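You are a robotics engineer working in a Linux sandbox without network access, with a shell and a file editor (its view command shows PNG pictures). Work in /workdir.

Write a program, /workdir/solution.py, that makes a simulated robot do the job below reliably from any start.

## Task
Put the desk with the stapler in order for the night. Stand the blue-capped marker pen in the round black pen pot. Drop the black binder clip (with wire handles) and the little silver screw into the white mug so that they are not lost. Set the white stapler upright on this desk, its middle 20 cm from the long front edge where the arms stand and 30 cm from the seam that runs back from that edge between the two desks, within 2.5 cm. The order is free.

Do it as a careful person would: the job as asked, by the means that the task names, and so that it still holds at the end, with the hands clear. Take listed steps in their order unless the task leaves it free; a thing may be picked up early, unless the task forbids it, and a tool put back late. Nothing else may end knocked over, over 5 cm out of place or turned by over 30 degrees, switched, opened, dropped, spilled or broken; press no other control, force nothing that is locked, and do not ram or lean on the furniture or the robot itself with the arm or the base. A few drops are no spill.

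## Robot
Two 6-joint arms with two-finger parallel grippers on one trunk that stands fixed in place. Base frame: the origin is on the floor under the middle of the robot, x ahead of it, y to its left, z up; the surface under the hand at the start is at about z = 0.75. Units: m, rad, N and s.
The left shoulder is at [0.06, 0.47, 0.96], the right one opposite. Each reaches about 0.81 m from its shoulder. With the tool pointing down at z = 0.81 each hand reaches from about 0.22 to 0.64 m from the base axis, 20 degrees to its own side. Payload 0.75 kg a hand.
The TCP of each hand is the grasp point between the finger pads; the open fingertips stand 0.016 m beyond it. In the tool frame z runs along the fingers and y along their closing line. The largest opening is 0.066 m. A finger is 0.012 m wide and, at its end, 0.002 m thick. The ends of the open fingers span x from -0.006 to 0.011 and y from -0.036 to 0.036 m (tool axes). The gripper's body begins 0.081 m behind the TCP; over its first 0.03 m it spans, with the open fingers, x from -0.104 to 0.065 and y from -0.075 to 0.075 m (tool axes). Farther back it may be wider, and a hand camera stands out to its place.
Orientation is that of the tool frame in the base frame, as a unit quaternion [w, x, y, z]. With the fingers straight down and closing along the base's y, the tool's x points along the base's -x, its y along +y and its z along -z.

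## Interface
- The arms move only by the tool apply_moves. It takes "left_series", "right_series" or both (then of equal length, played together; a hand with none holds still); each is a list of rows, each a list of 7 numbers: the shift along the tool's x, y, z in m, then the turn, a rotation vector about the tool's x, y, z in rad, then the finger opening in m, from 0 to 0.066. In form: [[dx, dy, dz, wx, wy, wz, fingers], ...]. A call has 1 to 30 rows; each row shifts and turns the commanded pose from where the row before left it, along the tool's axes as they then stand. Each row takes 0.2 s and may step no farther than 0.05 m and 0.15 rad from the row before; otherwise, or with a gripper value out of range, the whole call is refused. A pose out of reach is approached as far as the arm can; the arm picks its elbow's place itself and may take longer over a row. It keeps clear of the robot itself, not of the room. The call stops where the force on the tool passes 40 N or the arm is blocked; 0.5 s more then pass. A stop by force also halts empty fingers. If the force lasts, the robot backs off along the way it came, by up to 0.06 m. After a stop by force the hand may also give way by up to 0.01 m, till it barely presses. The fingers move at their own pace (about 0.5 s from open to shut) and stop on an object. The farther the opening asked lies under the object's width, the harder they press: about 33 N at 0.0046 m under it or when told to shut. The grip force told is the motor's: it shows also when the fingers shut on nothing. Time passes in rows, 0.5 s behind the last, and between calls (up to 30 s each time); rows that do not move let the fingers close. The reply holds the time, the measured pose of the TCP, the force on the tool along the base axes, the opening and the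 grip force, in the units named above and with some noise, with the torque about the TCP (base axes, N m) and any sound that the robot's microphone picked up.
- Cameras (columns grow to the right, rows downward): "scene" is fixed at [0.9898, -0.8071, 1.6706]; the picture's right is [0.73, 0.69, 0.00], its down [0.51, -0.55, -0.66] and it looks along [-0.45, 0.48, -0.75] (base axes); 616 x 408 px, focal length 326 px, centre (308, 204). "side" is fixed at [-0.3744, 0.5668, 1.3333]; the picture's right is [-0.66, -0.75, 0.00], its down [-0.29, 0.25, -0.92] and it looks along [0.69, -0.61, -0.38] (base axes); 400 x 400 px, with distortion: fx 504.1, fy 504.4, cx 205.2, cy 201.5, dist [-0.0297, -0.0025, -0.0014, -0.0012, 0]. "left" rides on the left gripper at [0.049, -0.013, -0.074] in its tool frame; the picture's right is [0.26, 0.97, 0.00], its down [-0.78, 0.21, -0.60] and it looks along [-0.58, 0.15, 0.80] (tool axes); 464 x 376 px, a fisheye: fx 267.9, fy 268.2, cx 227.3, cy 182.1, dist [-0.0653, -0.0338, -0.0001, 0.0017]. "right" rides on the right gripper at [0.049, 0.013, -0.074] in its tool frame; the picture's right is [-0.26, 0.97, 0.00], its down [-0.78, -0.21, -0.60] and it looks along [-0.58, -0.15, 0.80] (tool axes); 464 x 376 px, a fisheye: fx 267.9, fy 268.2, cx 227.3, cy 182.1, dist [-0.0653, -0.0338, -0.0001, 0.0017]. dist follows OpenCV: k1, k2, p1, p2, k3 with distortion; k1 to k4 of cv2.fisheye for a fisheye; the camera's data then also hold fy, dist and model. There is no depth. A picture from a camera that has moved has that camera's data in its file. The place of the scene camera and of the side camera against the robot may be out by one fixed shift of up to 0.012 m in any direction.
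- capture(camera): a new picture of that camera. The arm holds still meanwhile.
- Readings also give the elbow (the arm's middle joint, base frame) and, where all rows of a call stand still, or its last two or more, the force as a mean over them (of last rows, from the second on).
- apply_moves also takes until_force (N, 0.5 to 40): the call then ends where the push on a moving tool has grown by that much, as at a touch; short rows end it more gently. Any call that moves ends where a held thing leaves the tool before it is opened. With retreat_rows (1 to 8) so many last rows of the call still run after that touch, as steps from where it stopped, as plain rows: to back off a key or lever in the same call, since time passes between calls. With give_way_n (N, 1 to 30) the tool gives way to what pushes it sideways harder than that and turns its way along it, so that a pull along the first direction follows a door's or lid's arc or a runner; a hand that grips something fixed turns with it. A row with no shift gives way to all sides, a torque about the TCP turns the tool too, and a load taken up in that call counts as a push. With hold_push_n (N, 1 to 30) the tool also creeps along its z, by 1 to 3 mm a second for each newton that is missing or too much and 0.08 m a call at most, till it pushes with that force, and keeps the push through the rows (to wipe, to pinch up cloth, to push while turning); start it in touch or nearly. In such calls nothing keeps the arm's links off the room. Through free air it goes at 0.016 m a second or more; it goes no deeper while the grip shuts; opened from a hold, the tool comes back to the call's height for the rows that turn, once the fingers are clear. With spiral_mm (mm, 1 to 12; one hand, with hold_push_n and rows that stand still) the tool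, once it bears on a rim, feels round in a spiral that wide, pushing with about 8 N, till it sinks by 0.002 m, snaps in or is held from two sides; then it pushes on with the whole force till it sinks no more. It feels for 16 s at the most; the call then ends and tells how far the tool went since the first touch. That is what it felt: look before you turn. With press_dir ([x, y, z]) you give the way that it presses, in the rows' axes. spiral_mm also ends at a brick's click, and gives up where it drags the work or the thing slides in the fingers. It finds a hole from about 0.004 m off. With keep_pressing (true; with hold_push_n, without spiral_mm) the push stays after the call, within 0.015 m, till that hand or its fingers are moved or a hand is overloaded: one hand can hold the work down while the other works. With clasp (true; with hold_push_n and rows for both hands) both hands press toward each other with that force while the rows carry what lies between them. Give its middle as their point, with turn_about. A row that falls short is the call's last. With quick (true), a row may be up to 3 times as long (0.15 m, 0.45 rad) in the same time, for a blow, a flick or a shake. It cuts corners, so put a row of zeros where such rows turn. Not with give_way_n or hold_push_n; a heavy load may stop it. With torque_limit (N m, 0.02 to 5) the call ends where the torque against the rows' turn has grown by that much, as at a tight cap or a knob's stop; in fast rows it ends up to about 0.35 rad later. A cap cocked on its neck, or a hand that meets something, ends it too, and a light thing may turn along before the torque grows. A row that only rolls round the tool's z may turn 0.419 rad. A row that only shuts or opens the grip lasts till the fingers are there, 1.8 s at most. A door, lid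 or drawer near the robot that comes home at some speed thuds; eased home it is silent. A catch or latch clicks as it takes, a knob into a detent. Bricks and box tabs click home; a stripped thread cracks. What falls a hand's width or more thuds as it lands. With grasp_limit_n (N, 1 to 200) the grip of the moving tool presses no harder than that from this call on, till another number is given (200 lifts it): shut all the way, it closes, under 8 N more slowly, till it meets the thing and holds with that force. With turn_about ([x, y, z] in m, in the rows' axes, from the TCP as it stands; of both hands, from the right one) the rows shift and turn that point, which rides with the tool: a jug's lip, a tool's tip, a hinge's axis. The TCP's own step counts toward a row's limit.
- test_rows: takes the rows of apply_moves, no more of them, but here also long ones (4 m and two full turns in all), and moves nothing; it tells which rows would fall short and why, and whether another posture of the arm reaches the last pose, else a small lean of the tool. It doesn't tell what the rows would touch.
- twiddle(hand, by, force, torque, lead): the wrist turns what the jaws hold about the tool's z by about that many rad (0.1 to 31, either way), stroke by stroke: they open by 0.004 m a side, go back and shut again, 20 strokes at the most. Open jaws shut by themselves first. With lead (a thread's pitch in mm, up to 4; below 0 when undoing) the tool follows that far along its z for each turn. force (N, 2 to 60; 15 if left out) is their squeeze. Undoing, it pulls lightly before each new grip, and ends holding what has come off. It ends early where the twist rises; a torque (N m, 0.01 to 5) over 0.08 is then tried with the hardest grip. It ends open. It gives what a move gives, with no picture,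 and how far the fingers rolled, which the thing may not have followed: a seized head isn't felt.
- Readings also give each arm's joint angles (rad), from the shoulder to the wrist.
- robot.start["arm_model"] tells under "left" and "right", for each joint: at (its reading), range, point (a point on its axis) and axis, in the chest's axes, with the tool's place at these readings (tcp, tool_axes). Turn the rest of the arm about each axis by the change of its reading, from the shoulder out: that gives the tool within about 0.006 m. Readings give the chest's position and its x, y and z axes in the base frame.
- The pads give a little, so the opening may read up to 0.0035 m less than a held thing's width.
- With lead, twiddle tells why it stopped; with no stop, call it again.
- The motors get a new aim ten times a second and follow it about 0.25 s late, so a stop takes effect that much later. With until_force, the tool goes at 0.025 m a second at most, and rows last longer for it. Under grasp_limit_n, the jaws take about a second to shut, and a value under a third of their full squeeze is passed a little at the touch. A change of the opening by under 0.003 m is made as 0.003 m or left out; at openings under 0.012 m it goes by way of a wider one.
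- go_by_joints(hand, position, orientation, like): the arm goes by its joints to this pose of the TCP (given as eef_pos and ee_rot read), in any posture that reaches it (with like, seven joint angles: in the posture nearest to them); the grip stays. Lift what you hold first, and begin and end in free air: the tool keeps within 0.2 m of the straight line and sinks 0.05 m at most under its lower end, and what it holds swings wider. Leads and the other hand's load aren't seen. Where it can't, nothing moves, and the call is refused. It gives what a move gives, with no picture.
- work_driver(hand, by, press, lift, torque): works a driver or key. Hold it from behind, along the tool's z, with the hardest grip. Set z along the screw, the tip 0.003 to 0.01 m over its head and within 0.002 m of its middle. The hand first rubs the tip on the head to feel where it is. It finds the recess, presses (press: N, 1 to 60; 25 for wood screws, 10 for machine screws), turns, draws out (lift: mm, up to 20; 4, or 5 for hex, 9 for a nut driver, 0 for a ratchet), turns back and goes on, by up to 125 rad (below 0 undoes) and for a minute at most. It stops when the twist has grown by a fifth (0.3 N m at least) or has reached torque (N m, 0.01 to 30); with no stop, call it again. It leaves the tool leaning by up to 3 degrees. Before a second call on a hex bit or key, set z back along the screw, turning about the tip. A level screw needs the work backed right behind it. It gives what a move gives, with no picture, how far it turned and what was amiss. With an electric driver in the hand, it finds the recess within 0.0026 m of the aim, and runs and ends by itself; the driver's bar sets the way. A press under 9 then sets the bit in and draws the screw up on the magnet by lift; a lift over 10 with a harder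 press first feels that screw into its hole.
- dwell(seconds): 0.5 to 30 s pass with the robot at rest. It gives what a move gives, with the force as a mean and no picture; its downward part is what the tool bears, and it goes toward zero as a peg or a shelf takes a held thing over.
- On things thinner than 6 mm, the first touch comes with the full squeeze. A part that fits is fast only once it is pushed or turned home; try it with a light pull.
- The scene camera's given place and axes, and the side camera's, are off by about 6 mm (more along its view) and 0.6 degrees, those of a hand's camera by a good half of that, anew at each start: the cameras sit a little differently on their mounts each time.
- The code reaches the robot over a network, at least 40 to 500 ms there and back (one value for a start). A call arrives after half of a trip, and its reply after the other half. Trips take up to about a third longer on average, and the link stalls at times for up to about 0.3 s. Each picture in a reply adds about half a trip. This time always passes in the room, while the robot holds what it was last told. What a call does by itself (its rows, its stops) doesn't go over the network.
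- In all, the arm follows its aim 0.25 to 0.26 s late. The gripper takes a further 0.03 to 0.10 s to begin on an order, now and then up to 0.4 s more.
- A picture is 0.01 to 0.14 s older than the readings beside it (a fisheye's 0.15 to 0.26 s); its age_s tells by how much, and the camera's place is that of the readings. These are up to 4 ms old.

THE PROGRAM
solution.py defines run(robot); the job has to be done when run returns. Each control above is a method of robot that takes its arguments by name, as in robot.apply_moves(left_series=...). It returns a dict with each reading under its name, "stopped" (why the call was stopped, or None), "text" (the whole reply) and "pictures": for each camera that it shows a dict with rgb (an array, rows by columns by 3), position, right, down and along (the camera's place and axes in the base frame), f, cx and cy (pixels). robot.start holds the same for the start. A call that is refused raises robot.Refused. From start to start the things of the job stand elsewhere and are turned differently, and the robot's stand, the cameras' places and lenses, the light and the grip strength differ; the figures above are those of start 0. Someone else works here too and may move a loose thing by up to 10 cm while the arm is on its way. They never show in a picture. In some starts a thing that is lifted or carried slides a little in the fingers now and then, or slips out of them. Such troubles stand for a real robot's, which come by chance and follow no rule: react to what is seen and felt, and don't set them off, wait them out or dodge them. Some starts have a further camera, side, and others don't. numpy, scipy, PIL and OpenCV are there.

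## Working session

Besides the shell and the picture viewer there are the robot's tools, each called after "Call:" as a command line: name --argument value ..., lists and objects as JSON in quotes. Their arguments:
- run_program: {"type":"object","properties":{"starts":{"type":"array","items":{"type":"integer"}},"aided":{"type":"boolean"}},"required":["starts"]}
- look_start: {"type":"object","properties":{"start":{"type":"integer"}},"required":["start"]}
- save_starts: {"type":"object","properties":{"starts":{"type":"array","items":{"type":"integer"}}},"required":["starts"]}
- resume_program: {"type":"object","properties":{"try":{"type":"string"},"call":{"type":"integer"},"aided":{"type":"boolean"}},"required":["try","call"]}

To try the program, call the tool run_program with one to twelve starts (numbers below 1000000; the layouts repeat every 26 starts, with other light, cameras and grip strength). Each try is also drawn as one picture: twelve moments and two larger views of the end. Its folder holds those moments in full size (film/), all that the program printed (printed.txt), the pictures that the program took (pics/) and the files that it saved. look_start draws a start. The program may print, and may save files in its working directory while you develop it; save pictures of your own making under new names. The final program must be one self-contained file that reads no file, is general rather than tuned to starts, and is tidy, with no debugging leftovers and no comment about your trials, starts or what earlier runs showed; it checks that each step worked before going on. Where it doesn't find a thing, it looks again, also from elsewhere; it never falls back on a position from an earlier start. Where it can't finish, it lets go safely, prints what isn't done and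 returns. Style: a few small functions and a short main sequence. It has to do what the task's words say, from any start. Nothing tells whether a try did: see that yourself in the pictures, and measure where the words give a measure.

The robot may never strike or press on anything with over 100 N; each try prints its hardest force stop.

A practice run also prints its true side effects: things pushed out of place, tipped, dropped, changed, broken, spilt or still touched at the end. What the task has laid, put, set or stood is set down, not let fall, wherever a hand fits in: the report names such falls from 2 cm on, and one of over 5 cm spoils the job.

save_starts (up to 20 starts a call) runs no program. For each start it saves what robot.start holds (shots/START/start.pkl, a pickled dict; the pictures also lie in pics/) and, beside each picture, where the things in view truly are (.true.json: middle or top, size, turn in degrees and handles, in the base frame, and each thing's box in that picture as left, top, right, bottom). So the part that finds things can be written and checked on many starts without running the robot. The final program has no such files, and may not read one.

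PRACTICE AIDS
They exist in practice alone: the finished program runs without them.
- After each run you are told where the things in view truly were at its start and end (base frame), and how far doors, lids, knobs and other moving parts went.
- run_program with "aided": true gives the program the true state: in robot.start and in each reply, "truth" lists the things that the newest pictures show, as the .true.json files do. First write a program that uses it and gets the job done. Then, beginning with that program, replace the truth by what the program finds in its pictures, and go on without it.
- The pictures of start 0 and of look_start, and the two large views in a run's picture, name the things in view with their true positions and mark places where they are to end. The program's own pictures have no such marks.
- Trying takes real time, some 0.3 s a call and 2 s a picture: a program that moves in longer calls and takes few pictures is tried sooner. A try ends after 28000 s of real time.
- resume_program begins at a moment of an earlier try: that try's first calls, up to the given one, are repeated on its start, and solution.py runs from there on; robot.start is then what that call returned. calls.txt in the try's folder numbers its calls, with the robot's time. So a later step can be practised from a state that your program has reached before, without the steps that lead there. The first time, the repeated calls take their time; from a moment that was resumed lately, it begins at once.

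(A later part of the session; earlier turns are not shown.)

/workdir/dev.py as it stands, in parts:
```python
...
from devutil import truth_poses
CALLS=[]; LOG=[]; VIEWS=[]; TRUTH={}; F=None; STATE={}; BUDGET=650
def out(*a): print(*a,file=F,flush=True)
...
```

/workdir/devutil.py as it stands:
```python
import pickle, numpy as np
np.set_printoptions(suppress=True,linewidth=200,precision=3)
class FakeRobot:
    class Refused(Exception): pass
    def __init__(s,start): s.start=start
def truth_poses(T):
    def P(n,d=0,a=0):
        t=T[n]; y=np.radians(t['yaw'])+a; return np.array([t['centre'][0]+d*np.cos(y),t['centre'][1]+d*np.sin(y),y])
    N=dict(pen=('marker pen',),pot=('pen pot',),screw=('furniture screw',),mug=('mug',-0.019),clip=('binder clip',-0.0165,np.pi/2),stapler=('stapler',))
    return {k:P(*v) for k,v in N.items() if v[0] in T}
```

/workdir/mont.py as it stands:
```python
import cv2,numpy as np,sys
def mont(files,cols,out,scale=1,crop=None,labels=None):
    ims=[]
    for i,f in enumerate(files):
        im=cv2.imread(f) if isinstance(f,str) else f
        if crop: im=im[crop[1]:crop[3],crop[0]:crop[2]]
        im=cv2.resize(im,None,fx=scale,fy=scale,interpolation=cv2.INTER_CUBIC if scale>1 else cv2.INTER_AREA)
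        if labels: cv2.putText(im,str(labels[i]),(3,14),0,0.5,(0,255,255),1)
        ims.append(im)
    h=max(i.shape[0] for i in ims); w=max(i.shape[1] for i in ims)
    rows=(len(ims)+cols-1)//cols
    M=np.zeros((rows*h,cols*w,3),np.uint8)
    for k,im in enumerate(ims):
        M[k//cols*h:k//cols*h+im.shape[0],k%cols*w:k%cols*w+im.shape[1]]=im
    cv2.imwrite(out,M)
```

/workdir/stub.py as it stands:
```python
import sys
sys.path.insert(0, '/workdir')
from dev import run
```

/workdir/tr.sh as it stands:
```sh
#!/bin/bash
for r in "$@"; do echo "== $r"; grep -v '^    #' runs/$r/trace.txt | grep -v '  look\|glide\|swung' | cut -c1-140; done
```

Call:
run_program --starts '[13,14,15]'

```text
start 13: the program ran to its end; ended at 523 s after 399 calls; force stops 0; side effects: none; picture: runs/021_start13/film.png
truly, at the start (base frame, m): marker pen middle [0.274, -0.118, 0.759], turned -137.0 degrees; pen pot middle [0.443, -0.15, 0.799], turned 102.0 degrees; furniture screw middle [0.386, 0.254, 0.756], turned 153.0 degrees; mug middle [0.638, 0.274, 0.797], turned -33.0 degrees; binder clip middle [0.487, -0.058, 0.758], turned 92.0 degrees; stapler middle [0.675, 0.124, 0.763], turned -81.0 degrees; front right desk top [0.49, -0.2, 0.75], turned -90.0 degrees; stapler arm middle [0.675, 0.123, 0.792], turned to 0.0 degrees (shut 0.0, open 7.0)
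truly, at the end (base frame, m): marker pen middle [0.441, -0.146, 0.821], turned -48.0 degrees; pen pot middle [0.443, -0.15, 0.799], turned 102.0 degrees; furniture screw middle [0.621, 0.26, 0.761], turned -179.0 degrees; mug middle [0.638, 0.274, 0.797], turned -33.0 degrees; binder clip middle [0.617, 0.284, 0.765], turned 120.0 degrees; stapler middle [0.393, 0.102, 0.763], turned -150.0 degrees; front right desk top [0.49, -0.2, 0.75], turned -90.0 degrees
truly, parts that move: stapler arm turns from 0 (shut) to 7 (open) degrees: 0 at the start, 0 to 0 on the way, 0 at the end; staple magazine turns from 0 (shut) to 6 (open) degrees: -0 at the start, -0 to -0 on the way, -0 at the end; ball head thumb screw turns from 0 (shut) to 180 (open) degrees: 0 at the start, 0 to 0 on the way, 0 at the end; ball head camera plate turns from 0 (shut) to 120 (open) degrees: -0 at the start, -0 to -0 on the way, -0 at the end; clamp jaw slides from 0 (shut) to 32 (open) mm: -0 at the start, -0 to -0 on the way, -0 at the end; phone stand cradle turns from 0 (shut) to 50 (open) degrees: 0 at the start, 0 to 0 on the way, 0 at the end
the screw is not where it was

start 14: the program ran to its end; ended at 1932 s after 1423 calls; force stops 49, the hardest at 40 N; side effects: none; picture: runs/021_start14/film.png
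truly, at the start (base frame, m): marker pen middle [0.288, -0.04, 0.759], turned 149.0 degrees; pen pot middle [0.637, -0.041, 0.799], turned 166.0 degrees; furniture screw middle [0.337, 0.093, 0.756], turned -28.0 degrees; mug middle [0.547, 0.254, 0.797], turned -7.0 degrees; binder clip middle [0.59, 0.154, 0.758], turned -125.0 degrees; stapler middle [0.666, 0.103, 0.763], turned -81.0 degrees; front right desk top [0.49, -0.2, 0.75], turned -90.0 degrees; stapler arm middle [0.666, 0.102, 0.792], turned to 0.0 degrees (shut 0.0, open 7.0)
truly, at the end (base frame, m): marker pen middle [0.634, -0.037, 0.822], turned 23.0 degrees; pen pot middle [0.637, -0.041, 0.799], turned 166.0 degrees; furniture screw middle [0.512, 0.237, 0.761], turned -51.0 degrees; mug middle [0.54, 0.255, 0.797], turned -7.0 degrees; binder clip middle [0.525, 0.264, 0.765], turned -86.0 degrees; stapler middle [0.408, 0.102, 0.763], turned -108.0 degrees; front right desk top [0.49, -0.2, 0.75], turned -90.0 degrees
truly, parts that move: stapler arm turns from 0 (shut) to 7 (open) degrees: 0 at the start, 0 to 0 on the way, 0 at the end; staple magazine turns from 0 (shut) to 6 (open) degrees: -0 at the start, -0 to -0 on the way, -0 at the end; ball head thumb screw turns from 0 (shut) to 180 (open) degrees: 0 at the start, 0 to 0 on the way, 0 at the end; ball head camera plate turns from 0 (shut) to 120 (open) degrees: -0 at the start, -0 to 4.5 on the way, 4.5 at the end; clamp jaw slides from 0 (shut) to 32 (open) mm: -0 at the start, -0 to -0 on the way, -0 at the end; phone stand cradle turns from 0 (shut) to 50 (open) degrees: 0 at the start, 0 to 0 on the way, 0 at the end
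the clip is not where it was
the left arm was stopped: stopped (left hand): the force on the tool passed its limit at 40 N (the readings are from after the stop); the commanded pose is now the measured one
the left arm was stopped: stopped (left hand): the force on the tool passed its limit at 40 N (the readings are from after the stop); the commanded pose is now the measured one
the left arm was stopped: stopped (left hand): the force on the tool passed its limit at 40 N (the readings are from after the stop); the commanded pose is now the measured one
the left arm was stopped: stopped (left hand): the force on the tool passed its limit at 40 N (the readings are from after the stop); the commanded pose is now the measured one
the left arm was stopped: stopped (left hand): the force on the tool passed its limit at 40 N (the readings are from after the stop); the commanded pose is now the measured one
the left arm was stopped: stopped (left hand): the force on the tool passed its limit at 40 N (the readings are from after the stop); the commanded pose is now the measured one
the left arm was stopped: stopped (left hand): the force on the tool passed its limit at 40 N (the readings are from after the stop); the commanded pose is now the measured one
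the left arm was stopped: stopped (left hand): the force on the tool passed its limit at 40 N (the readings are from after the stop); the commanded pose is now the measured one
the left arm was stopped: stopped (left hand): the force on the tool passed its limit at 40 N (the readings are from after the stop); the commanded pose is now the measured one
something is in the way above the stapler
something is in the way above the stapler
Not done: the stapler was not seen in its place.

start 15: the program ran to its end; ended at 1108 s after 743 calls; force stops 0; side effects: none; picture: runs/021_start15/film.png
truly, at the start (base frame, m): marker pen middle [0.397, 0.076, 0.759], turned 100.0 degrees; pen pot middle [0.542, -0.146, 0.799], turned -150.0 degrees; furniture screw middle [0.383, 0.254, 0.756], turned -111.0 degrees; mug middle [0.362, 0.387, 0.797], turned -137.0 degrees; binder clip middle [0.524, 0.201, 0.758], turned -79.0 degrees; stapler middle [0.621, 0.129, 0.763], turned -81.0 degrees; front right desk top [0.44, -0.1, 0.75], turned -90.0 degrees; stapler arm middle [0.621, 0.128, 0.792], turned to 0.0 degrees (shut 0.0, open 7.0); staple magazine middle [0.62, 0.131, 0.771], turned to -0.0 degrees (shut 0.0, open 6.0)
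truly, at the end (base frame, m): marker pen middle [0.549, -0.148, 0.822], turned 167.0 degrees; pen pot middle [0.542, -0.146, 0.799], turned -150.0 degrees; furniture screw middle [0.372, 0.412, 0.761], turned 32.0 degrees; mug middle [0.362, 0.387, 0.797], turned -137.0 degrees; binder clip middle [0.378, 0.392, 0.782], turned 11.0 degrees; stapler middle [0.361, 0.201, 0.763], turned -149.0 degrees; front right desk top [0.44, -0.1, 0.75], turned -90.0 degrees
truly, parts that move: stapler arm turns from 0 (shut) to 7 (open) degrees: 0 at the start, 0 to 0.4 on the way, 0 at the end; staple magazine turns from 0 (shut) to 6 (open) degrees: -0 at the start, -0 to 3.4 on the way, -0 at the end; ball head thumb screw turns from 0 (shut) to 180 (open) degrees: 0 at the start, 0 to 0 on the way, 0 at the end; phone stand cradle turns from 0 (shut) to 50 (open) degrees: 0 at the start, 0 to 0 on the way, 0 at the end; ball head camera plate turns from 0 (shut) to 120 (open) degrees: -0 at the start, -0 to -0 on the way, -0 at the end; clamp jaw slides from 0 (shut) to 32 (open) mm: -0 at the start, -0 to -0 on the way, -0 at the end
the pen is not where it was
a move was refused: it found no way there; nothing moved
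the pen is not where it was
the right arm was stopped: stopped (right hand): the held thing left the tool; the commanded pose is now the measured one
the pen is not where it was
the pen is not where it was
the pen is not where it was
```

View /workdir/runs/021_start14/film.png

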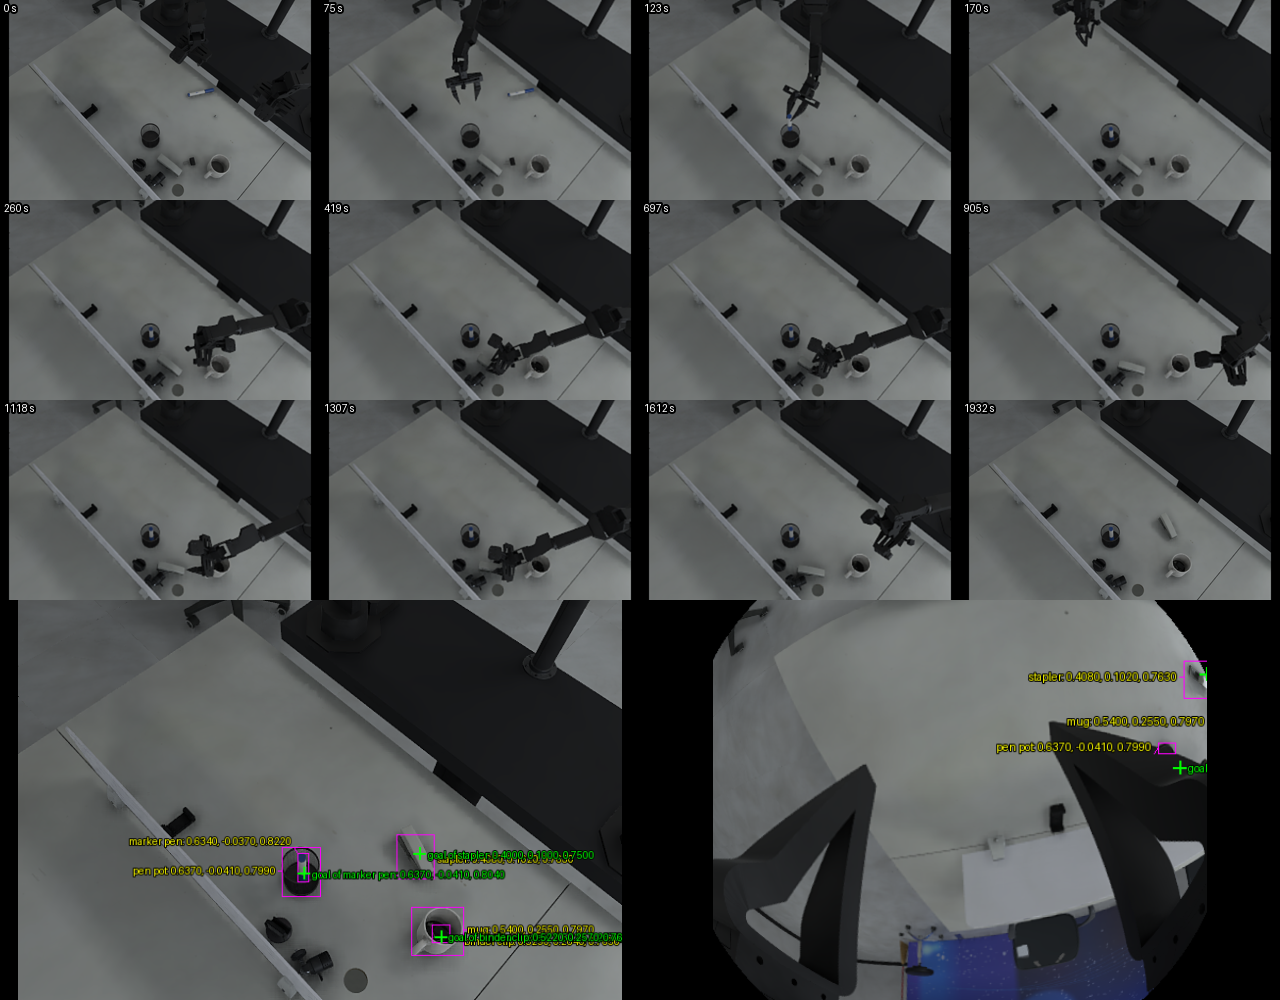

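View /workdir/runs/021_start15/film.png

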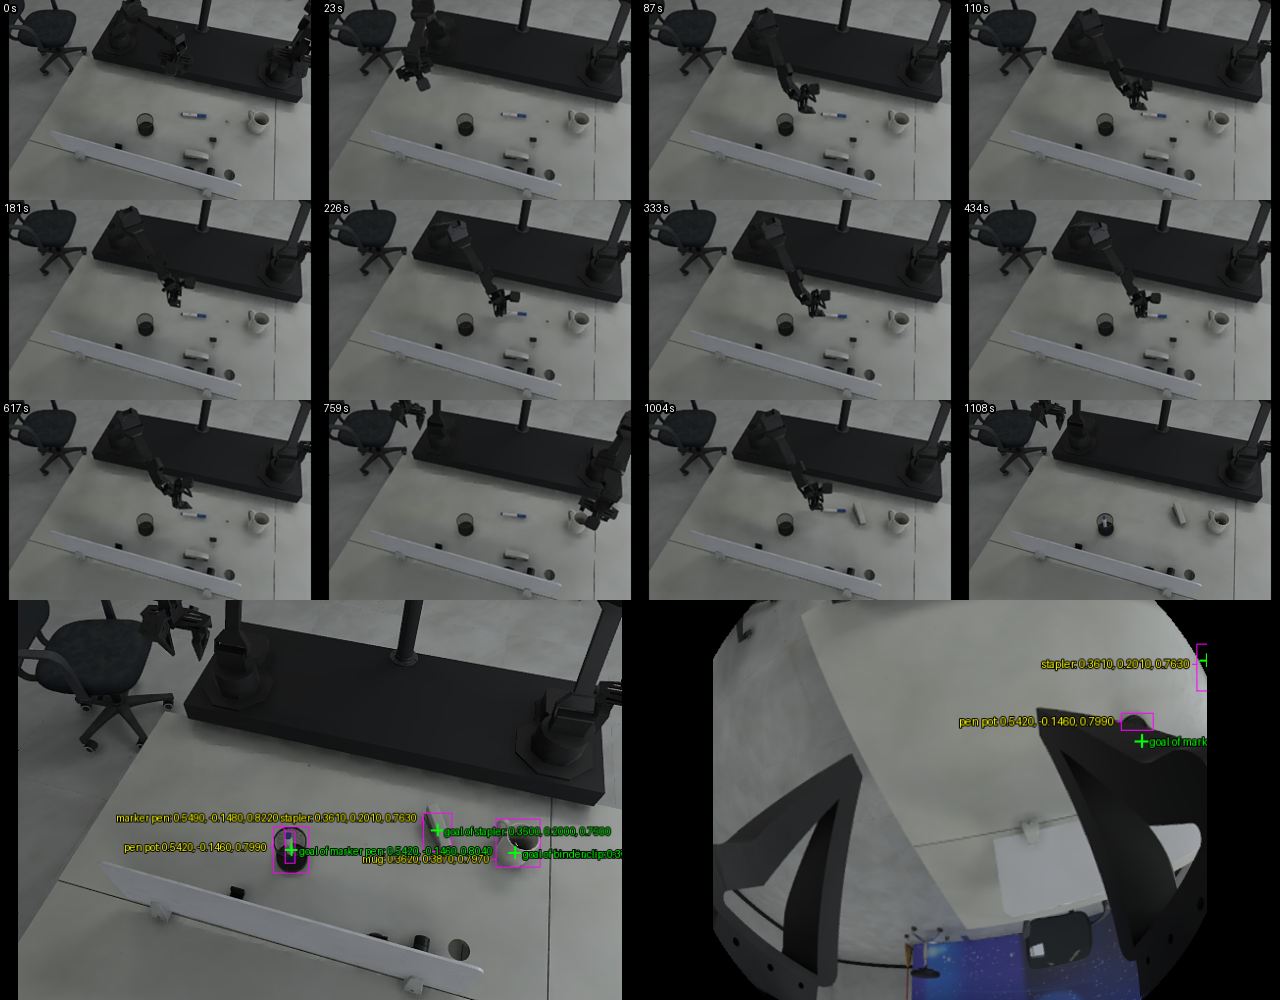

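```bash
cd /workdir && cp stub.py solution.py && ls runs/021_start15/pics | wc -l && ls runs/021_start15/pics | head -8 && cat runs/021_start15/pics/$(ls runs/021_start15/pics | grep json | sed -n 20p) | head -c 900; echo; sed -i 's/BUDGET=650/BUDGET=800/' dev.py; du -sh runs/021*
```

```text
300
000_left.json
000_left.png
000_right.json
000_right.png
000_scene.json
000_scene.png
000_side.json
000_side.png
{"position": [0.4209, -0.114, 0.8626], "right": [-0.9879, 0.0237, 0.1531], "down": [0.1542, 0.2489, 0.9562], "along": [-0.0154, 0.9683, -0.2495], "f": 267.9, "cx": 227.3, "cy": 182.1, "fy": 268.2, "dist": [-0.0653, -0.0338, -0.0001, 0.0017], "model": "fisheye", "age_s": 0.199}
16M	runs/021_start13
55M	runs/021_start14
35M	runs/021_start15
```

Call:
run_program --starts '[14,15]' --aided true

```text
start 14: the program ran to its end; ended at 723 s after 569 calls; force stops 14, the hardest at 40 N; side effects: none; picture: runs/022_start14/film.png
truly, at the start (base frame, m): marker pen middle [0.288, -0.04, 0.759], turned 149.0 degrees; pen pot middle [0.637, -0.041, 0.799], turned 166.0 degrees; furniture screw middle [0.337, 0.093, 0.756], turned -28.0 degrees; mug middle [0.547, 0.254, 0.797], turned -7.0 degrees; binder clip middle [0.59, 0.154, 0.758], turned -125.0 degrees; stapler middle [0.666, 0.103, 0.763], turned -81.0 degrees; front right desk top [0.49, -0.2, 0.75], turned -90.0 degrees; stapler arm middle [0.666, 0.102, 0.792], turned to 0.0 degrees (shut 0.0, open 7.0)
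truly, at the end (base frame, m): marker pen middle [0.632, -0.039, 0.822], turned -31.0 degrees; pen pot middle [0.637, -0.041, 0.799], turned 166.0 degrees; furniture screw middle [0.573, 0.389, 0.754], turned -167.0 degrees; mug middle [0.547, 0.254, 0.797], turned -7.0 degrees; binder clip middle [0.533, 0.256, 0.765], turned -44.0 degrees; stapler middle [0.41, 0.103, 0.763], turned -136.0 degrees; front right desk top [0.49, -0.2, 0.75], turned -90.0 degrees
truly, parts that move: stapler arm turns from 0 (shut) to 7 (open) degrees: 0 at the start, 0 to 0 on the way, 0 at the end; staple magazine turns from 0 (shut) to 6 (open) degrees: -0 at the start, -0 to -0 on the way, -0 at the end; ball head thumb screw turns from 0 (shut) to 180 (open) degrees: 0 at the start, 0 to 0 on the way, 0 at the end; ball head camera plate turns from 0 (shut) to 120 (open) degrees: -0 at the start, -0 to -0 on the way, -0 at the end; clamp jaw slides from 0 (shut) to 32 (open) mm: -0 at the start, -0 to -0 on the way, -0 at the end; phone stand cradle turns from 0 (shut) to 50 (open) degrees: 0 at the start, 0 to 0 on the way, 0 at the end
the pen is not where it was
the left arm was stopped: stopped (left hand): the held thing left the tool; the commanded pose is now the measured one
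the left arm was stopped: stopped (left hand): the force on the tool passed its limit at 40 N (the readings are from after the stop); the commanded pose is now the measured one
the left arm was stopped: stopped (left hand): the force on the tool passed its limit at 40 N (the readings are from after the stop); the commanded pose is now the measured one

start 15: the program ran to its end; ended at 1213 s after 772 calls; force stops 0; side effects: none; picture: runs/022_start15/film.png
truly, at the start (base frame, m): marker pen middle [0.397, 0.076, 0.759], turned 100.0 degrees; pen pot middle [0.542, -0.146, 0.799], turned -150.0 degrees; furniture screw middle [0.383, 0.254, 0.756], turned -111.0 degrees; mug middle [0.362, 0.387, 0.797], turned -137.0 degrees; binder clip middle [0.524, 0.201, 0.758], turned -79.0 degrees; stapler middle [0.621, 0.129, 0.763], turned -81.0 degrees; front right desk top [0.44, -0.1, 0.75], turned -90.0 degrees; stapler arm middle [0.621, 0.128, 0.792], turned to 0.0 degrees (shut 0.0, open 7.0); staple magazine middle [0.62, 0.131, 0.771], turned to -0.0 degrees (shut 0.0, open 6.0)
truly, at the end (base frame, m): marker pen middle [0.399, 0.074, 0.759], turned 110.0 degrees; pen pot middle [0.542, -0.146, 0.799], turned -150.0 degrees; furniture screw middle [0.374, 0.391, 0.763], turned -114.0 degrees; mug middle [0.362, 0.387, 0.797], turned -137.0 degrees; binder clip middle [0.383, 0.407, 0.782], turned -52.0 degrees; stapler middle [0.364, 0.202, 0.763], turned -150.0 degrees; front right desk top [0.44, -0.1, 0.75], turned -90.0 degrees
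truly, parts that move: stapler arm turns from 0 (shut) to 7 (open) degrees: 0 at the start, -0.2 to 0.3 on the way, 0 at the end; staple magazine turns from 0 (shut) to 6 (open) degrees: -0 at the start, -0 to 0.8 on the way, -0 at the end; ball head thumb screw turns from 0 (shut) to 180 (open) degrees: 0 at the start, 0 to 0 on the way, 0 at the end; phone stand cradle turns from 0 (shut) to 50 (open) degrees: 0 at the start, 0 to 0 on the way, 0 at the end; ball head camera plate turns from 0 (shut) to 120 (open) degrees: -0 at the start, -0 to -0 on the way, -0 at the end; clamp jaw slides from 0 (shut) to 32 (open) mm: -0 at the start, -0 to -0 on the way, -0 at the end
the pen is not where it was
the right arm was stopped: stopped in row 4 (right hand): the held thing left the tool; the commanded pose is now the measured one
the pen is not where it was
a move was refused: it found no way there; nothing moved
the pen is not where it was
the pen is not where it was
the pen is not in the fingers (opening 0.000 m)
the pen was not found
Not done: the pen was not seen in its place.
```

```bash
cd /workdir && ./tr.sh 022_start14 | grep -v "find [a-z]* [0-9]* 12\|handle" | sed -n '7,90p'
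```

```text
seam (817)
  find pot 14 1 -> (633,-30) 0 deg score 0.34  err (-4,11) 0
PLAN pen right cost 0.37 point (-46,0,9) tilt -24 roll 0 (319,-62,770) None
  find pen 15 1 -> (281,-39) 147 deg score 0.68  err (-7,1) -2
  feel False off (-1,-1,-1) herr (-1)
  find pen 16 1 -> (259,-19) 133 deg score 0.07  err (-16,-46) -14
RETRY in pick the pen is not where it was
BACKED OFF
  find pot 17 1 -> (636,-34) 0 deg score 0.53  err (-1,7) 0
PLAN pen right cost 0.29 point (-46,0,9) tilt -24 roll 0 (304,2,770) None
  find pen 30 1 -> (267,27) 146 deg score 0.68  err (-8,0) -1
  feel False off (0,-1,-1) herr (-1)
  find pen 31 1 -> (271,22) 145 deg score 0.64  err (-4,-5) -2
  feel True off (1,2,15) herr (-1)
PICKED pen w 15.8
  find pot 32 1 -> (630,-43) 0 deg score 0.49  err (-7,-2) 0
  gauge (-1,0,2) tip -1
  feel True off (1,2,15) herr (0)
  floor True
PUT_IN pen None
  find pot 34 1 -> (634,-35) 0 deg score 0.33  err (-3,6) 0
  new 645
PUT_AWAY pen True
  find mug 35 1 -> (529,246) 0 deg score 0.88  err (1,-10) 0
PLAN screw left cost 0.06 point (0,0,6) tilt 0 roll 0 (335,90,767) None
  find screw 36 1 -> (326,93) 0 deg score 0.72  err (-11,-0) 0
  feel False off (-0,0,-0) herr (-1)
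  find screw 37 1 -> (326,93) 0 deg score 0.57  err (-11,0) 0
  feel True off (1,1,13) herr (-1)
PICKED screw w 9.9
  find mug 38 1 -> (531,255) 0 deg score 0.89  err (3,-1) 0
RETRY in swing the left arm was stopped: stopped (left hand): the held thing left the tool; the commanded pose is now the measured one
RETRY in put_in the left arm was stopped: stopped (left hand): the held thing left the tool; the commanded pose is now the measured one
BACKED OFF
  find mug 39 1 -> (531,253) 0 deg score 0.86  err (3,-4) 0
  new 20
PUT_AWAY screw True
  find mug 40 1 -> (527,248) 0 deg score 0.88  err (-1,-9) 0
PLAN clip left cost 5.49 point (-2,0,7) tilt -16 roll 10 (568,157,774) None
  find clip 41 1 -> (569,157) 324 deg score 0.81  err (-7,-7) -1
  feel False off (2,-1,-0) herr (2)
  find clip 42 1 -> (571,157) 324 deg score 0.82  err (-5,-6) -1
  feel True off (2,-2,17) herr (2)
PICKED clip w 31.9
  find mug 43 1 -> (526,249) 0 deg score 0.89  err (-2,-8) 0
  feel False off (-1,1,-1) herr (2)
  floor True
PUT_IN clip None
  find mug 45 1 -> (526,252) 0 deg score 0.88  err (-2,-4) 0
  new 1326
PUT_AWAY clip True
  find stapler 46 3 -> (659,92) 281 deg score 0.85 next 0.39 err (-7,-11) 2
PLAN stapler left cost 6.25 point (-10,0,13) tilt -32 roll 22 (654,102,778) None
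  feel False off (-1,-1,-1) herr (2)
  feel True off (1,-1,16) herr (2)
PICKED stapler w 31.6
RETRY in swing the left arm was stopped: stopped (left hand): the force on the tool passed its limit at 40 N (the readings are from after th
RETRY in set_down the left arm was stopped: stopped (left hand): the force on the tool passed its limit at 40 N (the readings are from after
RETRY in set_down no room to set the stapler down
  feel True off (1,-4,35) herr (1)
BACKED OFF
  find stapler 62 3 -> (658,99) 279 deg score 0.90 next 0.41 err (-6,-9) 1
PLAN stapler left cost 5.36 point (-10,0,13) tilt -32 roll 22 (653,108,778) None
  feel False off (-1,-1,-1) herr (1)
  feel True off (1,0,16) herr (1)
PICKED stapler w 31.9
RETRY in swing the left arm was stopped: stopped (left hand): the force on the tool passed its limit at 40 N (the readings are from after th
RETRY in set_down the left arm was stopped: stopped (left hand): the force on the tool passed its limit at 40 N (the readings are from after
RETRY in set_down no room to set the stapler down
  feel True off (4,-1,29) herr (1)
BACKED OFF
  find stapler 78 3 -> (661,106) 279 deg score 0.91 next 0.43 err (-5,-9) 2
PLAN stapler left cost 5.58 point (-10,0,13) tilt -32 roll 22 (656,116,778) None
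  feel False off (-0,-0,-1) herr (1)
  feel True off (1,2,16) herr (1)
PICKED stapler w 32.2
  feel True off (1,-1,25) herr (2)
SET_DOWN stapler None
  find stapler 82 3 -> (401,105) 225 deg score 0.64 next 0.18 err (-9,2) 1
PUT_AWAY stapler True
end calls 569 clock 722.9 real 1043
```

```bash
cd /workdir && ./tr.sh 022_start15 | grep -v "find \(pot\|mug\|clip\|screw\|stapler\)\|handle" | sed -n '1,90p'; ls -la runs/022*/views.pkl; cat sv.py
```

```text
== 022_start15
slack (38,-28,10) mount (486,-185,-776)
slack (2,11,-1) mount (444,152,-696)
seam (501)
seam (770)
  find pen 0 12 -> (398,76) 101 deg score 0.80 next 0.50 err (1,0) 1
seam (506)
seam (772)
PLAN pen right cost 0.81 point (-46,0,9) tilt -40 roll 0 (407,30,770) None
  find pen 15 1 -> (397,76) 100 deg score 0.33  err (0,0) 0
  feel False off (-1,1,-0) herr (-0)
  find pen 16 1 -> (396,76) 100 deg score 0.23  err (-1,-0) 0
RETRY in pick the pen is not where it was
BACKED OFF
  find pen 18 12 -> (397,77) 100 deg score 0.80 next 0.48 err (0,1) 0
PLAN pen right cost 0.46 point (-46,0,9) tilt -24 roll 0 (405,33,770) None
  find pen 30 1 -> (394,78) 99 deg score 0.52  err (-3,2) -1
  feel False off (-0,-0,-1) herr (-0)
  find pen 31 1 -> (396,75) 100 deg score 0.39  err (-1,-1) 0
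  feel True off (2,1,16) herr (-0)
RETRY in reach the right arm was stopped: stopped in row 4 (right hand): the held thing left the tool; the commanded pose is now the measure
RETRY in pick the right arm was stopped: stopped in row 4 (right hand): the held thing left the tool; the commanded pose is now the measured
BACKED OFF
  find pen 33 12 -> (399,74) 101 deg score 0.80 next 0.46 err (0,2) -0
PLAN pen right cost 0.72 point (-46,0,9) tilt -40 roll 0 (408,28,770) None
  find pen 45 1 -> (400,73) 101 deg score 0.34  err (1,1) -0
  feel False off (-1,1,-1) herr (0)
  find pen 46 1 -> (397,79) 100 deg score 0.21  err (-2,7) -1
RETRY in pick the pen is not where it was
BACKED OFF
  find pen 48 12 -> (400,74) 101 deg score 0.80 next 0.46 err (1,2) -0
PLAN pen right cost 0.45 point (-46,0,9) tilt -24 roll 0 (408,30,770) None
  find pen 60 1 -> (397,75) 99 deg score 0.52  err (-2,3) -2
  feel False off (-1,0,-2) herr (0)
  find pen 61 1 -> (399,72) 100 deg score 0.38  err (-0,0) -1
  feel True off (2,-1,17) herr (0)
PICKED pen w 15.6
RETRY in swing a move was refused: it found no way there; nothing moved
RETRY in put_in a move was refused: it found no way there; nothing moved
  feel True off (3,2,20) herr (-0)
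SET_DOWN pen None
BACKED OFF
  new 0
  find pen 63 12 -> (404,76) 100 deg score 0.79 next 0.46 err (2,1) 0
PLAN pen right cost 0.74 point (-46,0,9) tilt -40 roll 0 (412,29,770) None
  find pen 75 1 -> (402,73) 99 deg score 0.34  err (-0,-2) -1
  feel False off (-2,-0,-0) herr (-0)
  find pen 76 1 -> (402,76) 99 deg score 0.23  err (-0,1) -1
RETRY in pick the pen is not where it was
BACKED OFF
  find pen 78 12 -> (403,75) 100 deg score 0.79 next 0.47 err (1,-0) 0
PLAN pen right cost 2.08 point (46,0,9) tilt -48 roll 0 (397,112,769) None
  find pen 90 1 -> (398,133) 279 deg score 0.05  err (-4,58) 179
RETRY in pick the pen is not where it was
BACKED OFF
PUT_AWAY pen False
PLAN screw left cost 0.05 point (0,0,6) tilt 0 roll 0 (388,250,767) None
  feel False off (1,-0,0) herr (-1)
  feel True off (1,-1,15) herr (-1)
PICKED screw w 11.4
  feel False off (-0,-1,1) herr (1)
  floor True
PUT_IN screw None
  new 146
PUT_AWAY screw True
PLAN clip left cost 0.08 point (-2,0,7) tilt 0 roll 0 (513,199,767) None
  feel False off (-2,1,-5) herr (1)
  feel True off (2,-1,16) herr (1)
PICKED clip w 31.5
  feel False off (1,-0,2) herr (2)
  floor True
PUT_IN clip None
  new 1117
PUT_AWAY clip True
PLAN stapler left cost 2.25 point (-10,0,13) tilt 32 roll -8 (617,144,768) None
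  feel False off (0,-1,-0) herr (2)
  feel True off (3,-1,20) herr (2)
PICKED stapler w 31.2
  feel True off (2,-3,44) herr (-2)
SET_DOWN stapler None
PUT_AWAY stapler True
  find pen 111 12 -> (399,75) 111 deg score 0.81 next 0.38 err (0,1) 1
  find pen 123 12 -> (401,76) 110 deg score 0.81 next 0.45 err (2,2) 0
PLAN pen right cost 0.59 point (46,0,9) tilt -32 roll 0 (430,-7,770) None
  find pen 135 1 -> (413,33) 290 deg score 0.35  err (14,-41) 180
  feel False off (-0,0,-1) herr (-0)
  find pen 136 1 -> (413,34) 289 deg score 0.33  err (14,-40) 179
  feel True off (2,0,17) herr (-0)
RETRY in pick the pen is not in the fingers (opening 0.000 m)
BACKED OFF
-rw-r--r-- 1 agent agent 47000354 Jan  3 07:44 runs/022_start14/views.pkl
-rw-r--r-- 1 agent agent 95411069 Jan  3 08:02 runs/022_start15/views.pkl
# show views of a run with the found outlines: sv.py run ids...
import sys,pickle,cv2,numpy as np,sol
from devutil import *
from mont import mont
def load(run):
    st,V,LOG=pickle.load(open(f'runs/{run}/views.pkl','rb')); A={h:sol.Arm(FakeRobot(st),h) for h in ('left','right')}; out=[]
    for i,d in enumerate(V):
        a=A[d['hand']]; a.mount,a.load=d['mount'],d['load']; a.calibrate(d['slack'][-3:]); a.shift=d['shift'] if np.any(d.get('shift',0)) else a.shift
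        a.reading={a.name+'_joint angles':np.insert(d['joints'],2,0),a.name+'_grip_width':d['opening']}
        v=sol.View(a,d['picture']); v.id=i; v.truth=d['truth']; out.append(v)
    return st,out,LOG
def draw(v,LOG,gain=1.3):
    im=np.clip(v.picture['rgb'][...,::-1]*gain,0,255).astype(np.uint8).copy()
    cv2.drawContours(im,cv2.findContours(v.clear.astype(np.uint8),1,1)[0],-1,(255,128,0))
    for l in LOG:
        if v.id in l['views']:
            for c in sol.CUES[l['name']]:
                for u in v.lens((sol.placed(np.c_[c.spots[:,:2]+c.outward*(c.margins[0] if l['name'] in sol.ROUND else 0),c.spots[:,2]],l['pose'])-v.eye)@v.axes.T): cv2.circle(im,tuple(u.round().astype(int).tolist()),1,(0,0,255),-1)
    return im
if __name__=='__main__':
    st,V,LOG=load(sys.argv[1]); ids=list(map(int,sys.argv[2:]))
    mont([draw(V[i],LOG) for i in ids],4,'v/a.png',labels=ids)
```

```bash
cd /workdir && ./tr.sh 022_start15 | tail -32 | grep -v "handle\|find \(pot\|mug\)"; python sv.py 022_start15 15 16 30 31 90 134 135 136
```

```text
  find stapler 123 12 -> (366,206) 209 deg score 0.77 next 0.23 err (2,4) -1
  find pen 123 12 -> (401,76) 110 deg score 0.81 next 0.45 err (2,2) 0
PLAN pen right cost 0.59 point (46,0,9) tilt -32 roll 0 (430,-7,770) None
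  find pen 135 1 -> (413,33) 290 deg score 0.35  err (14,-41) 180
  feel False off (-0,0,-1) herr (-0)
  find pen 136 1 -> (413,34) 289 deg score 0.33  err (14,-40) 179
  feel True off (2,0,17) herr (-0)
RETRY in pick the pen is not in the fingers (opening 0.000 m)
BACKED OFF
  find stapler 138 12 -> (363,204) 210 deg score 0.82 next 0.24 err (-1,2) -0
  find pen 138 12 -> (399,76) 110 deg score 0.81 next 0.38 err (0,2) 0
  find stapler 150 12 -> (366,205) 209 deg score 0.78 next 0.25 err (2,3) -1
  find pen 150 12 -> (401,75) 110 deg score 0.80 next 0.44 err (2,1) 0
  find stapler 162 12 -> (367,204) 210 deg score 0.70 next 0.23 err (3,2) 0
  find pen 162 12 -> (402,73) 110 deg score 0.77 next 0.41 err (3,-1) 0
BACKED OFF
PUT_AWAY pen False
  find stapler 174 3 -> (360,203) 210 deg score 0.66 next 0.24 err (-4,1) 0
PUT_AWAY stapler True
end calls 771 clock 1213.0 real 2111
```

View /workdir/v/a.png

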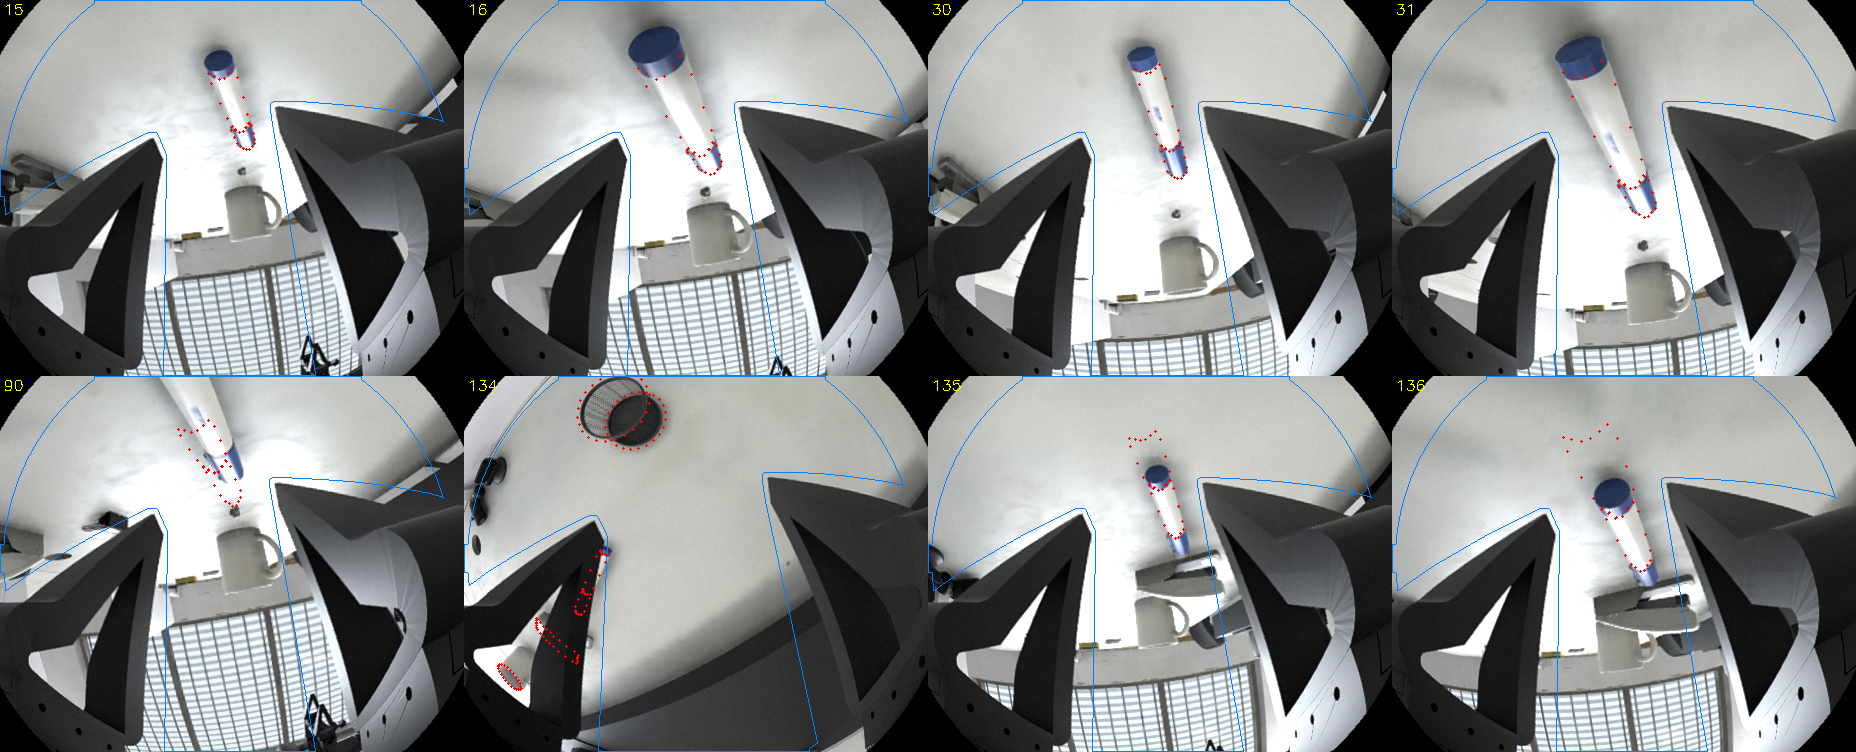

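```bash
cd /workdir && f=runs/022_start15/trace.txt; n=$(grep -n "RETRY in swing a move was refused" $f | head -1 | cut -d: -f1); sed -n "$((n-8)),$((n+3))p" $f | cut -c1-100; f=runs/022_start14/trace.txt; n=$(grep -n "PICKED stapler" $f | head -1 | cut -d: -f1); sed -n "$((n-6)),$((n+22))p" $f | grep -v miss | cut -c1-100;  n=$(grep -n "PICKED stapler" $f | tail -1 | cut -d: -f1); sed -n "$((n-3)),$((n+22))p" $f | grep -v miss | cut -c1-100; n=$(grep -n "PICKED screw" $f | tail -1 | cut -d: -f1); sed -n "$((n)),$((n+22))p" $f | grep -v miss | cut -c1-130; grep -h -B6 "  new " runs/0[12]*/trace.txt | grep "PUT_IN\|  new\|BACKED" | awk '/new/{print p, $2; p="?"; next}{p=$1" "$2}' | sort -k2,2 -k3,3n | awk '{a[$1" "$2]=a[$1" "$2]" "$3}END{for(k in a)print k":"a[k]}'
```

```text
    # miss (-9,1,10)
  glide off (1,-0,-1)
    #264 t421 apply r n3 d(0,0,0) p (406,29,770) F (-8,-11,5) w 15.6  
    #265 t422 apply r n4 d(-21,-6,-47) p (405,27,795) F (11,15,-8) w 15.6  
    # miss (9,18,11)
  glide off (-1,-2,-1)
PICKED pen w 15.6
    #266 t424 go_by r n1 d(0,0,0) p (407,26,979) F (-2,-2,-9) w 15.6  
RETRY in swing a move was refused: it found no way there; nothing moved
RETRY in put_in a move was refused: it found no way there; nothing moved
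    #267 t425 apply l n3 d(0,0,0) p (266,483,1134) F (9,-0,7) w 66.1  
    #268 t428 apply r n10 d(51,7,116) p (406,27,884) F (4,4,6) w 15.6  
  glide off (-2,-1,1)
    #333 t406 apply l n3 d(0,0,0) p (654,98,780) F (20,-11,-9) w 31.6  
    #334 t407 apply l n4 d(-5,13,-20) p (654,101,801) F (26,-16,-10) w 31.6  
  glide off (-1,2,-2)
PICKED stapler w 31.6
    #335 t409 go_by l n1 d(0,0,0) p (656,104,849) F (15,-8,2) w 31.6 stopped (left hand): the force 
    #336 t410 go_by l n1 d(0,0,0) p (653,108,867) F (17,-8,3) w 31.6 stopped (left hand): the force 
    #337 t411 go_by l n1 d(0,0,0) p (653,108,875) F (21,-10,1) w 31.6 stopped (left hand): the force
    #338 t412 go_by l n1 d(0,0,0) p (653,108,878) F (21,-12,1) w 31.6 stopped (left hand): the force
    #339 t414 go_by l n1 d(0,0,0) p (653,109,881) F (21,-12,1) w 31.6 stopped (left hand): the force
RETRY in swing the left arm was stopped: stopped (left hand): the force on the tool passed its limit
RETRY in set_down the left arm was stopped: stopped (left hand): the force on the tool passed its li
RETRY in set_down no room to set the stapler down
    #340 t414 apply l n2 d(-0,-1,3) p (653,108,874) F (6,-3,-2) w 31.6  left joints allow a turn abo
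    #341 t415 apply l n2 d(5,-1,5) p (653,109,870) F (-11,5,-2) w 31.6  left joints allow a turn abo
    #342 t416 apply l n2 d(1,-3,5) p (654,109,867) F (19,-11,1) w 31.6  left joints allow a turn abo
    #343 t417 apply l n2 d(2,-3,5) p (654,108,864) F (18,-10,2) w 31.6  left joints allow a turn abo
    #344 t418 apply l n2 d(-1,-5,5) p (653,108,856) F (5,-2,1) w 31.6  left joints allow a turn abou
    #345 t419 apply l n2 d(1,-3,5) p (652,105,853) F (-1,0,1) w 31.6  left joints allow a turn about
    #346 t420 apply l n2 d(7,0,4) p (652,108,853) F (-21,11,2) w 31.6  left joints allow a turn abou
    #543 t692 apply l n4 d(-11,23,-31) p (653,114,801) F (32,-16,-10) w 32.2  left joints allow a tu
  glide off (-0,1,-0)
PICKED stapler w 32.2
    #544 t694 go_by l n1 d(0,0,0) p (652,118,853) F (15,-8,2) w 32.2 stopped (left hand): the force 
    #545 t695 go_by l n1 d(0,0,0) p (651,120,863) F (17,-10,2) w 32.2 stopped (left hand): the force
    #546 t696 go_by l n1 d(0,0,0) p (651,119,875) F (11,-6,1) w 32.2 stopped (left hand): the force 
    #547 t697 go_by l n1 d(0,0,0) p (655,117,923) F (-3,1,-9) w 32.2  
    #548 t699 go_by l n1 d(0,0,0) p (411,109,911) F (21,-14,-3) w 32.2  
    #549 t700 go_by l n1 d(0,0,0) p (409,111,786) F (5,-4,4) w 32.2  
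  swung to (411,110,797)
    #550 t701 apply l n2 d(-4,2,-1) p (406,112,784) F (-14,11,2) w 32.2  left joints allow a turn ab
  glide off (-1,2,-3)
    #551 t702 apply l n2 d(4,-5,8) p (406,112,780) F (5,-4,3) w 32.2  left joints allow a turn about
    #552 t703 apply l n2 d(4,6,-2) p (408,112,774) F (-15,10,4) w 32.2  left joints allow a turn abo
    #553 t704 apply l n2 d(-2,0,5) p (408,110,772) F (-8,6,5) w 32.2  left joints allow a turn about
    #554 t705 apply l n2 d(1,-4,5) p (407,111,769) F (6,-4,4) w 31.9  left joints allow a turn about
    #555 t706 apply l n2 d(3,4,2) p (408,110,768) F (-15,12,10) w 31.6  left joints allow a turn abo
    #556 t707 apply l n2 d(3,-8,8) p (408,109,767) F (10,-6,13) w 31.0  left joints allow a turn abo
PICKED screw w 9.9
    #227 t296 go_by l n1 d(0,0,0) p (336,86,898) F (-2,0,-8) w 9.9  
    #228 t298 go_by l n1 d(0,0,0) p (528,285,948) F (-23,9,-6) w 9.9  
  swung to (528,280,953)
  look 38 left
  find mug 38 1 -> (531,255) 0 deg score 0.89  err (3,-1) 0
    #230 t299 go_by l n1 d(0,0,0) p (532,279,915) F (-1,0,-8) w 0.0 stopped (left hand): the held thing left the tool; the command
RETRY in swing the left arm was stopped: stopped (left hand): the held thing left the tool; the commanded pose is now the measured
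RETRY in put_in the left arm was stopped: stopped (left hand): the held thing left the tool; the commanded pose is now the measure
    #231 t300 apply l n3 d(0,0,0) p (532,279,918) F (-2,0,-8) w 65.7  
    #232 t302 apply r n3 d(0,0,0) p (282,-486,1134) F (-0,0,-0) w 65.7  
BACKED OFF
    #233 t302 go_by l n1 d(0,0,0) p (531,295,948) F (-2,0,-9) w 65.7  
  swung to (532,290,953)
  look 39 left
  find mug 39 1 -> (531,253) 0 deg score 0.86  err (3,-4) 0
  new 20
PUT_AWAY screw True
    #235 t304 go_by l n1 d(0,0,0) p (530,291,950) F (-4,3,-8) w 65.7  
  swung to (531,287,956)
  look 40 left
  find mug 40 1 -> (527,248) 0 deg score 0.88  err (-1,-9) 0
PLAN clip left cost 5.49 point (-2,0,7) tilt -16 roll 10 (568,157,774) None
? 610: 
? 601: 
? 438: 
? 552:  
? 580: 
? 544: 
? 508: 
? 196: 
? 1328: 
PUT_IN clip: 816 831 901 903 949 950 974 999 1002 1030 1032 1056 1084 1102 1117 1172 1178 1217 1232 1289 1300 1326 1332 1354 1385 1415 1501 1534 1556 1560 1571 1572 1575 1584 1625 1670 1701
? 757: 
? 604: 
? 554: 
? 24: 
? 1568: 
BACKED OFF: 20
? 605: 
? 582: 
? 555: 
? 913: 
? 547: 
? 141: 
? 1173: 
? 0:   
? 652: 
? 63: 
? 1693: 
? 151: 
? 1183: 
? 1003: 
550 : 
? 721: 
? 549: 
? 1261: 
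? 1184: 
? 1040: 
? 1013: 
PUT_IN pen: 520 520 524 532 536 554 561 562 590 597 600 600 748 753 796 997
? 893: 
? 645: 
? 568: 
? 510: 
? 501: 
? 596: 
? 4: 
? 877: 
? 76: 
? 724: 
? 1291: 
? 928: 
PUT_IN screw: 45 55 58 59 73 76 86 90 92 93 94 97 99 100 111 114 120 120 121 127 127 131 132 139 146 146 150 160 165 180 186 188 197 197 198 198 202 211 222 222 226 248
? 830: 
? 69: 
? 550: 
? 541: 
? 1275: 
? 1027: 
```

```bash
cd /workdir && python sv.py 022_start14 35 38 39 40
```

```text
(no output)
```

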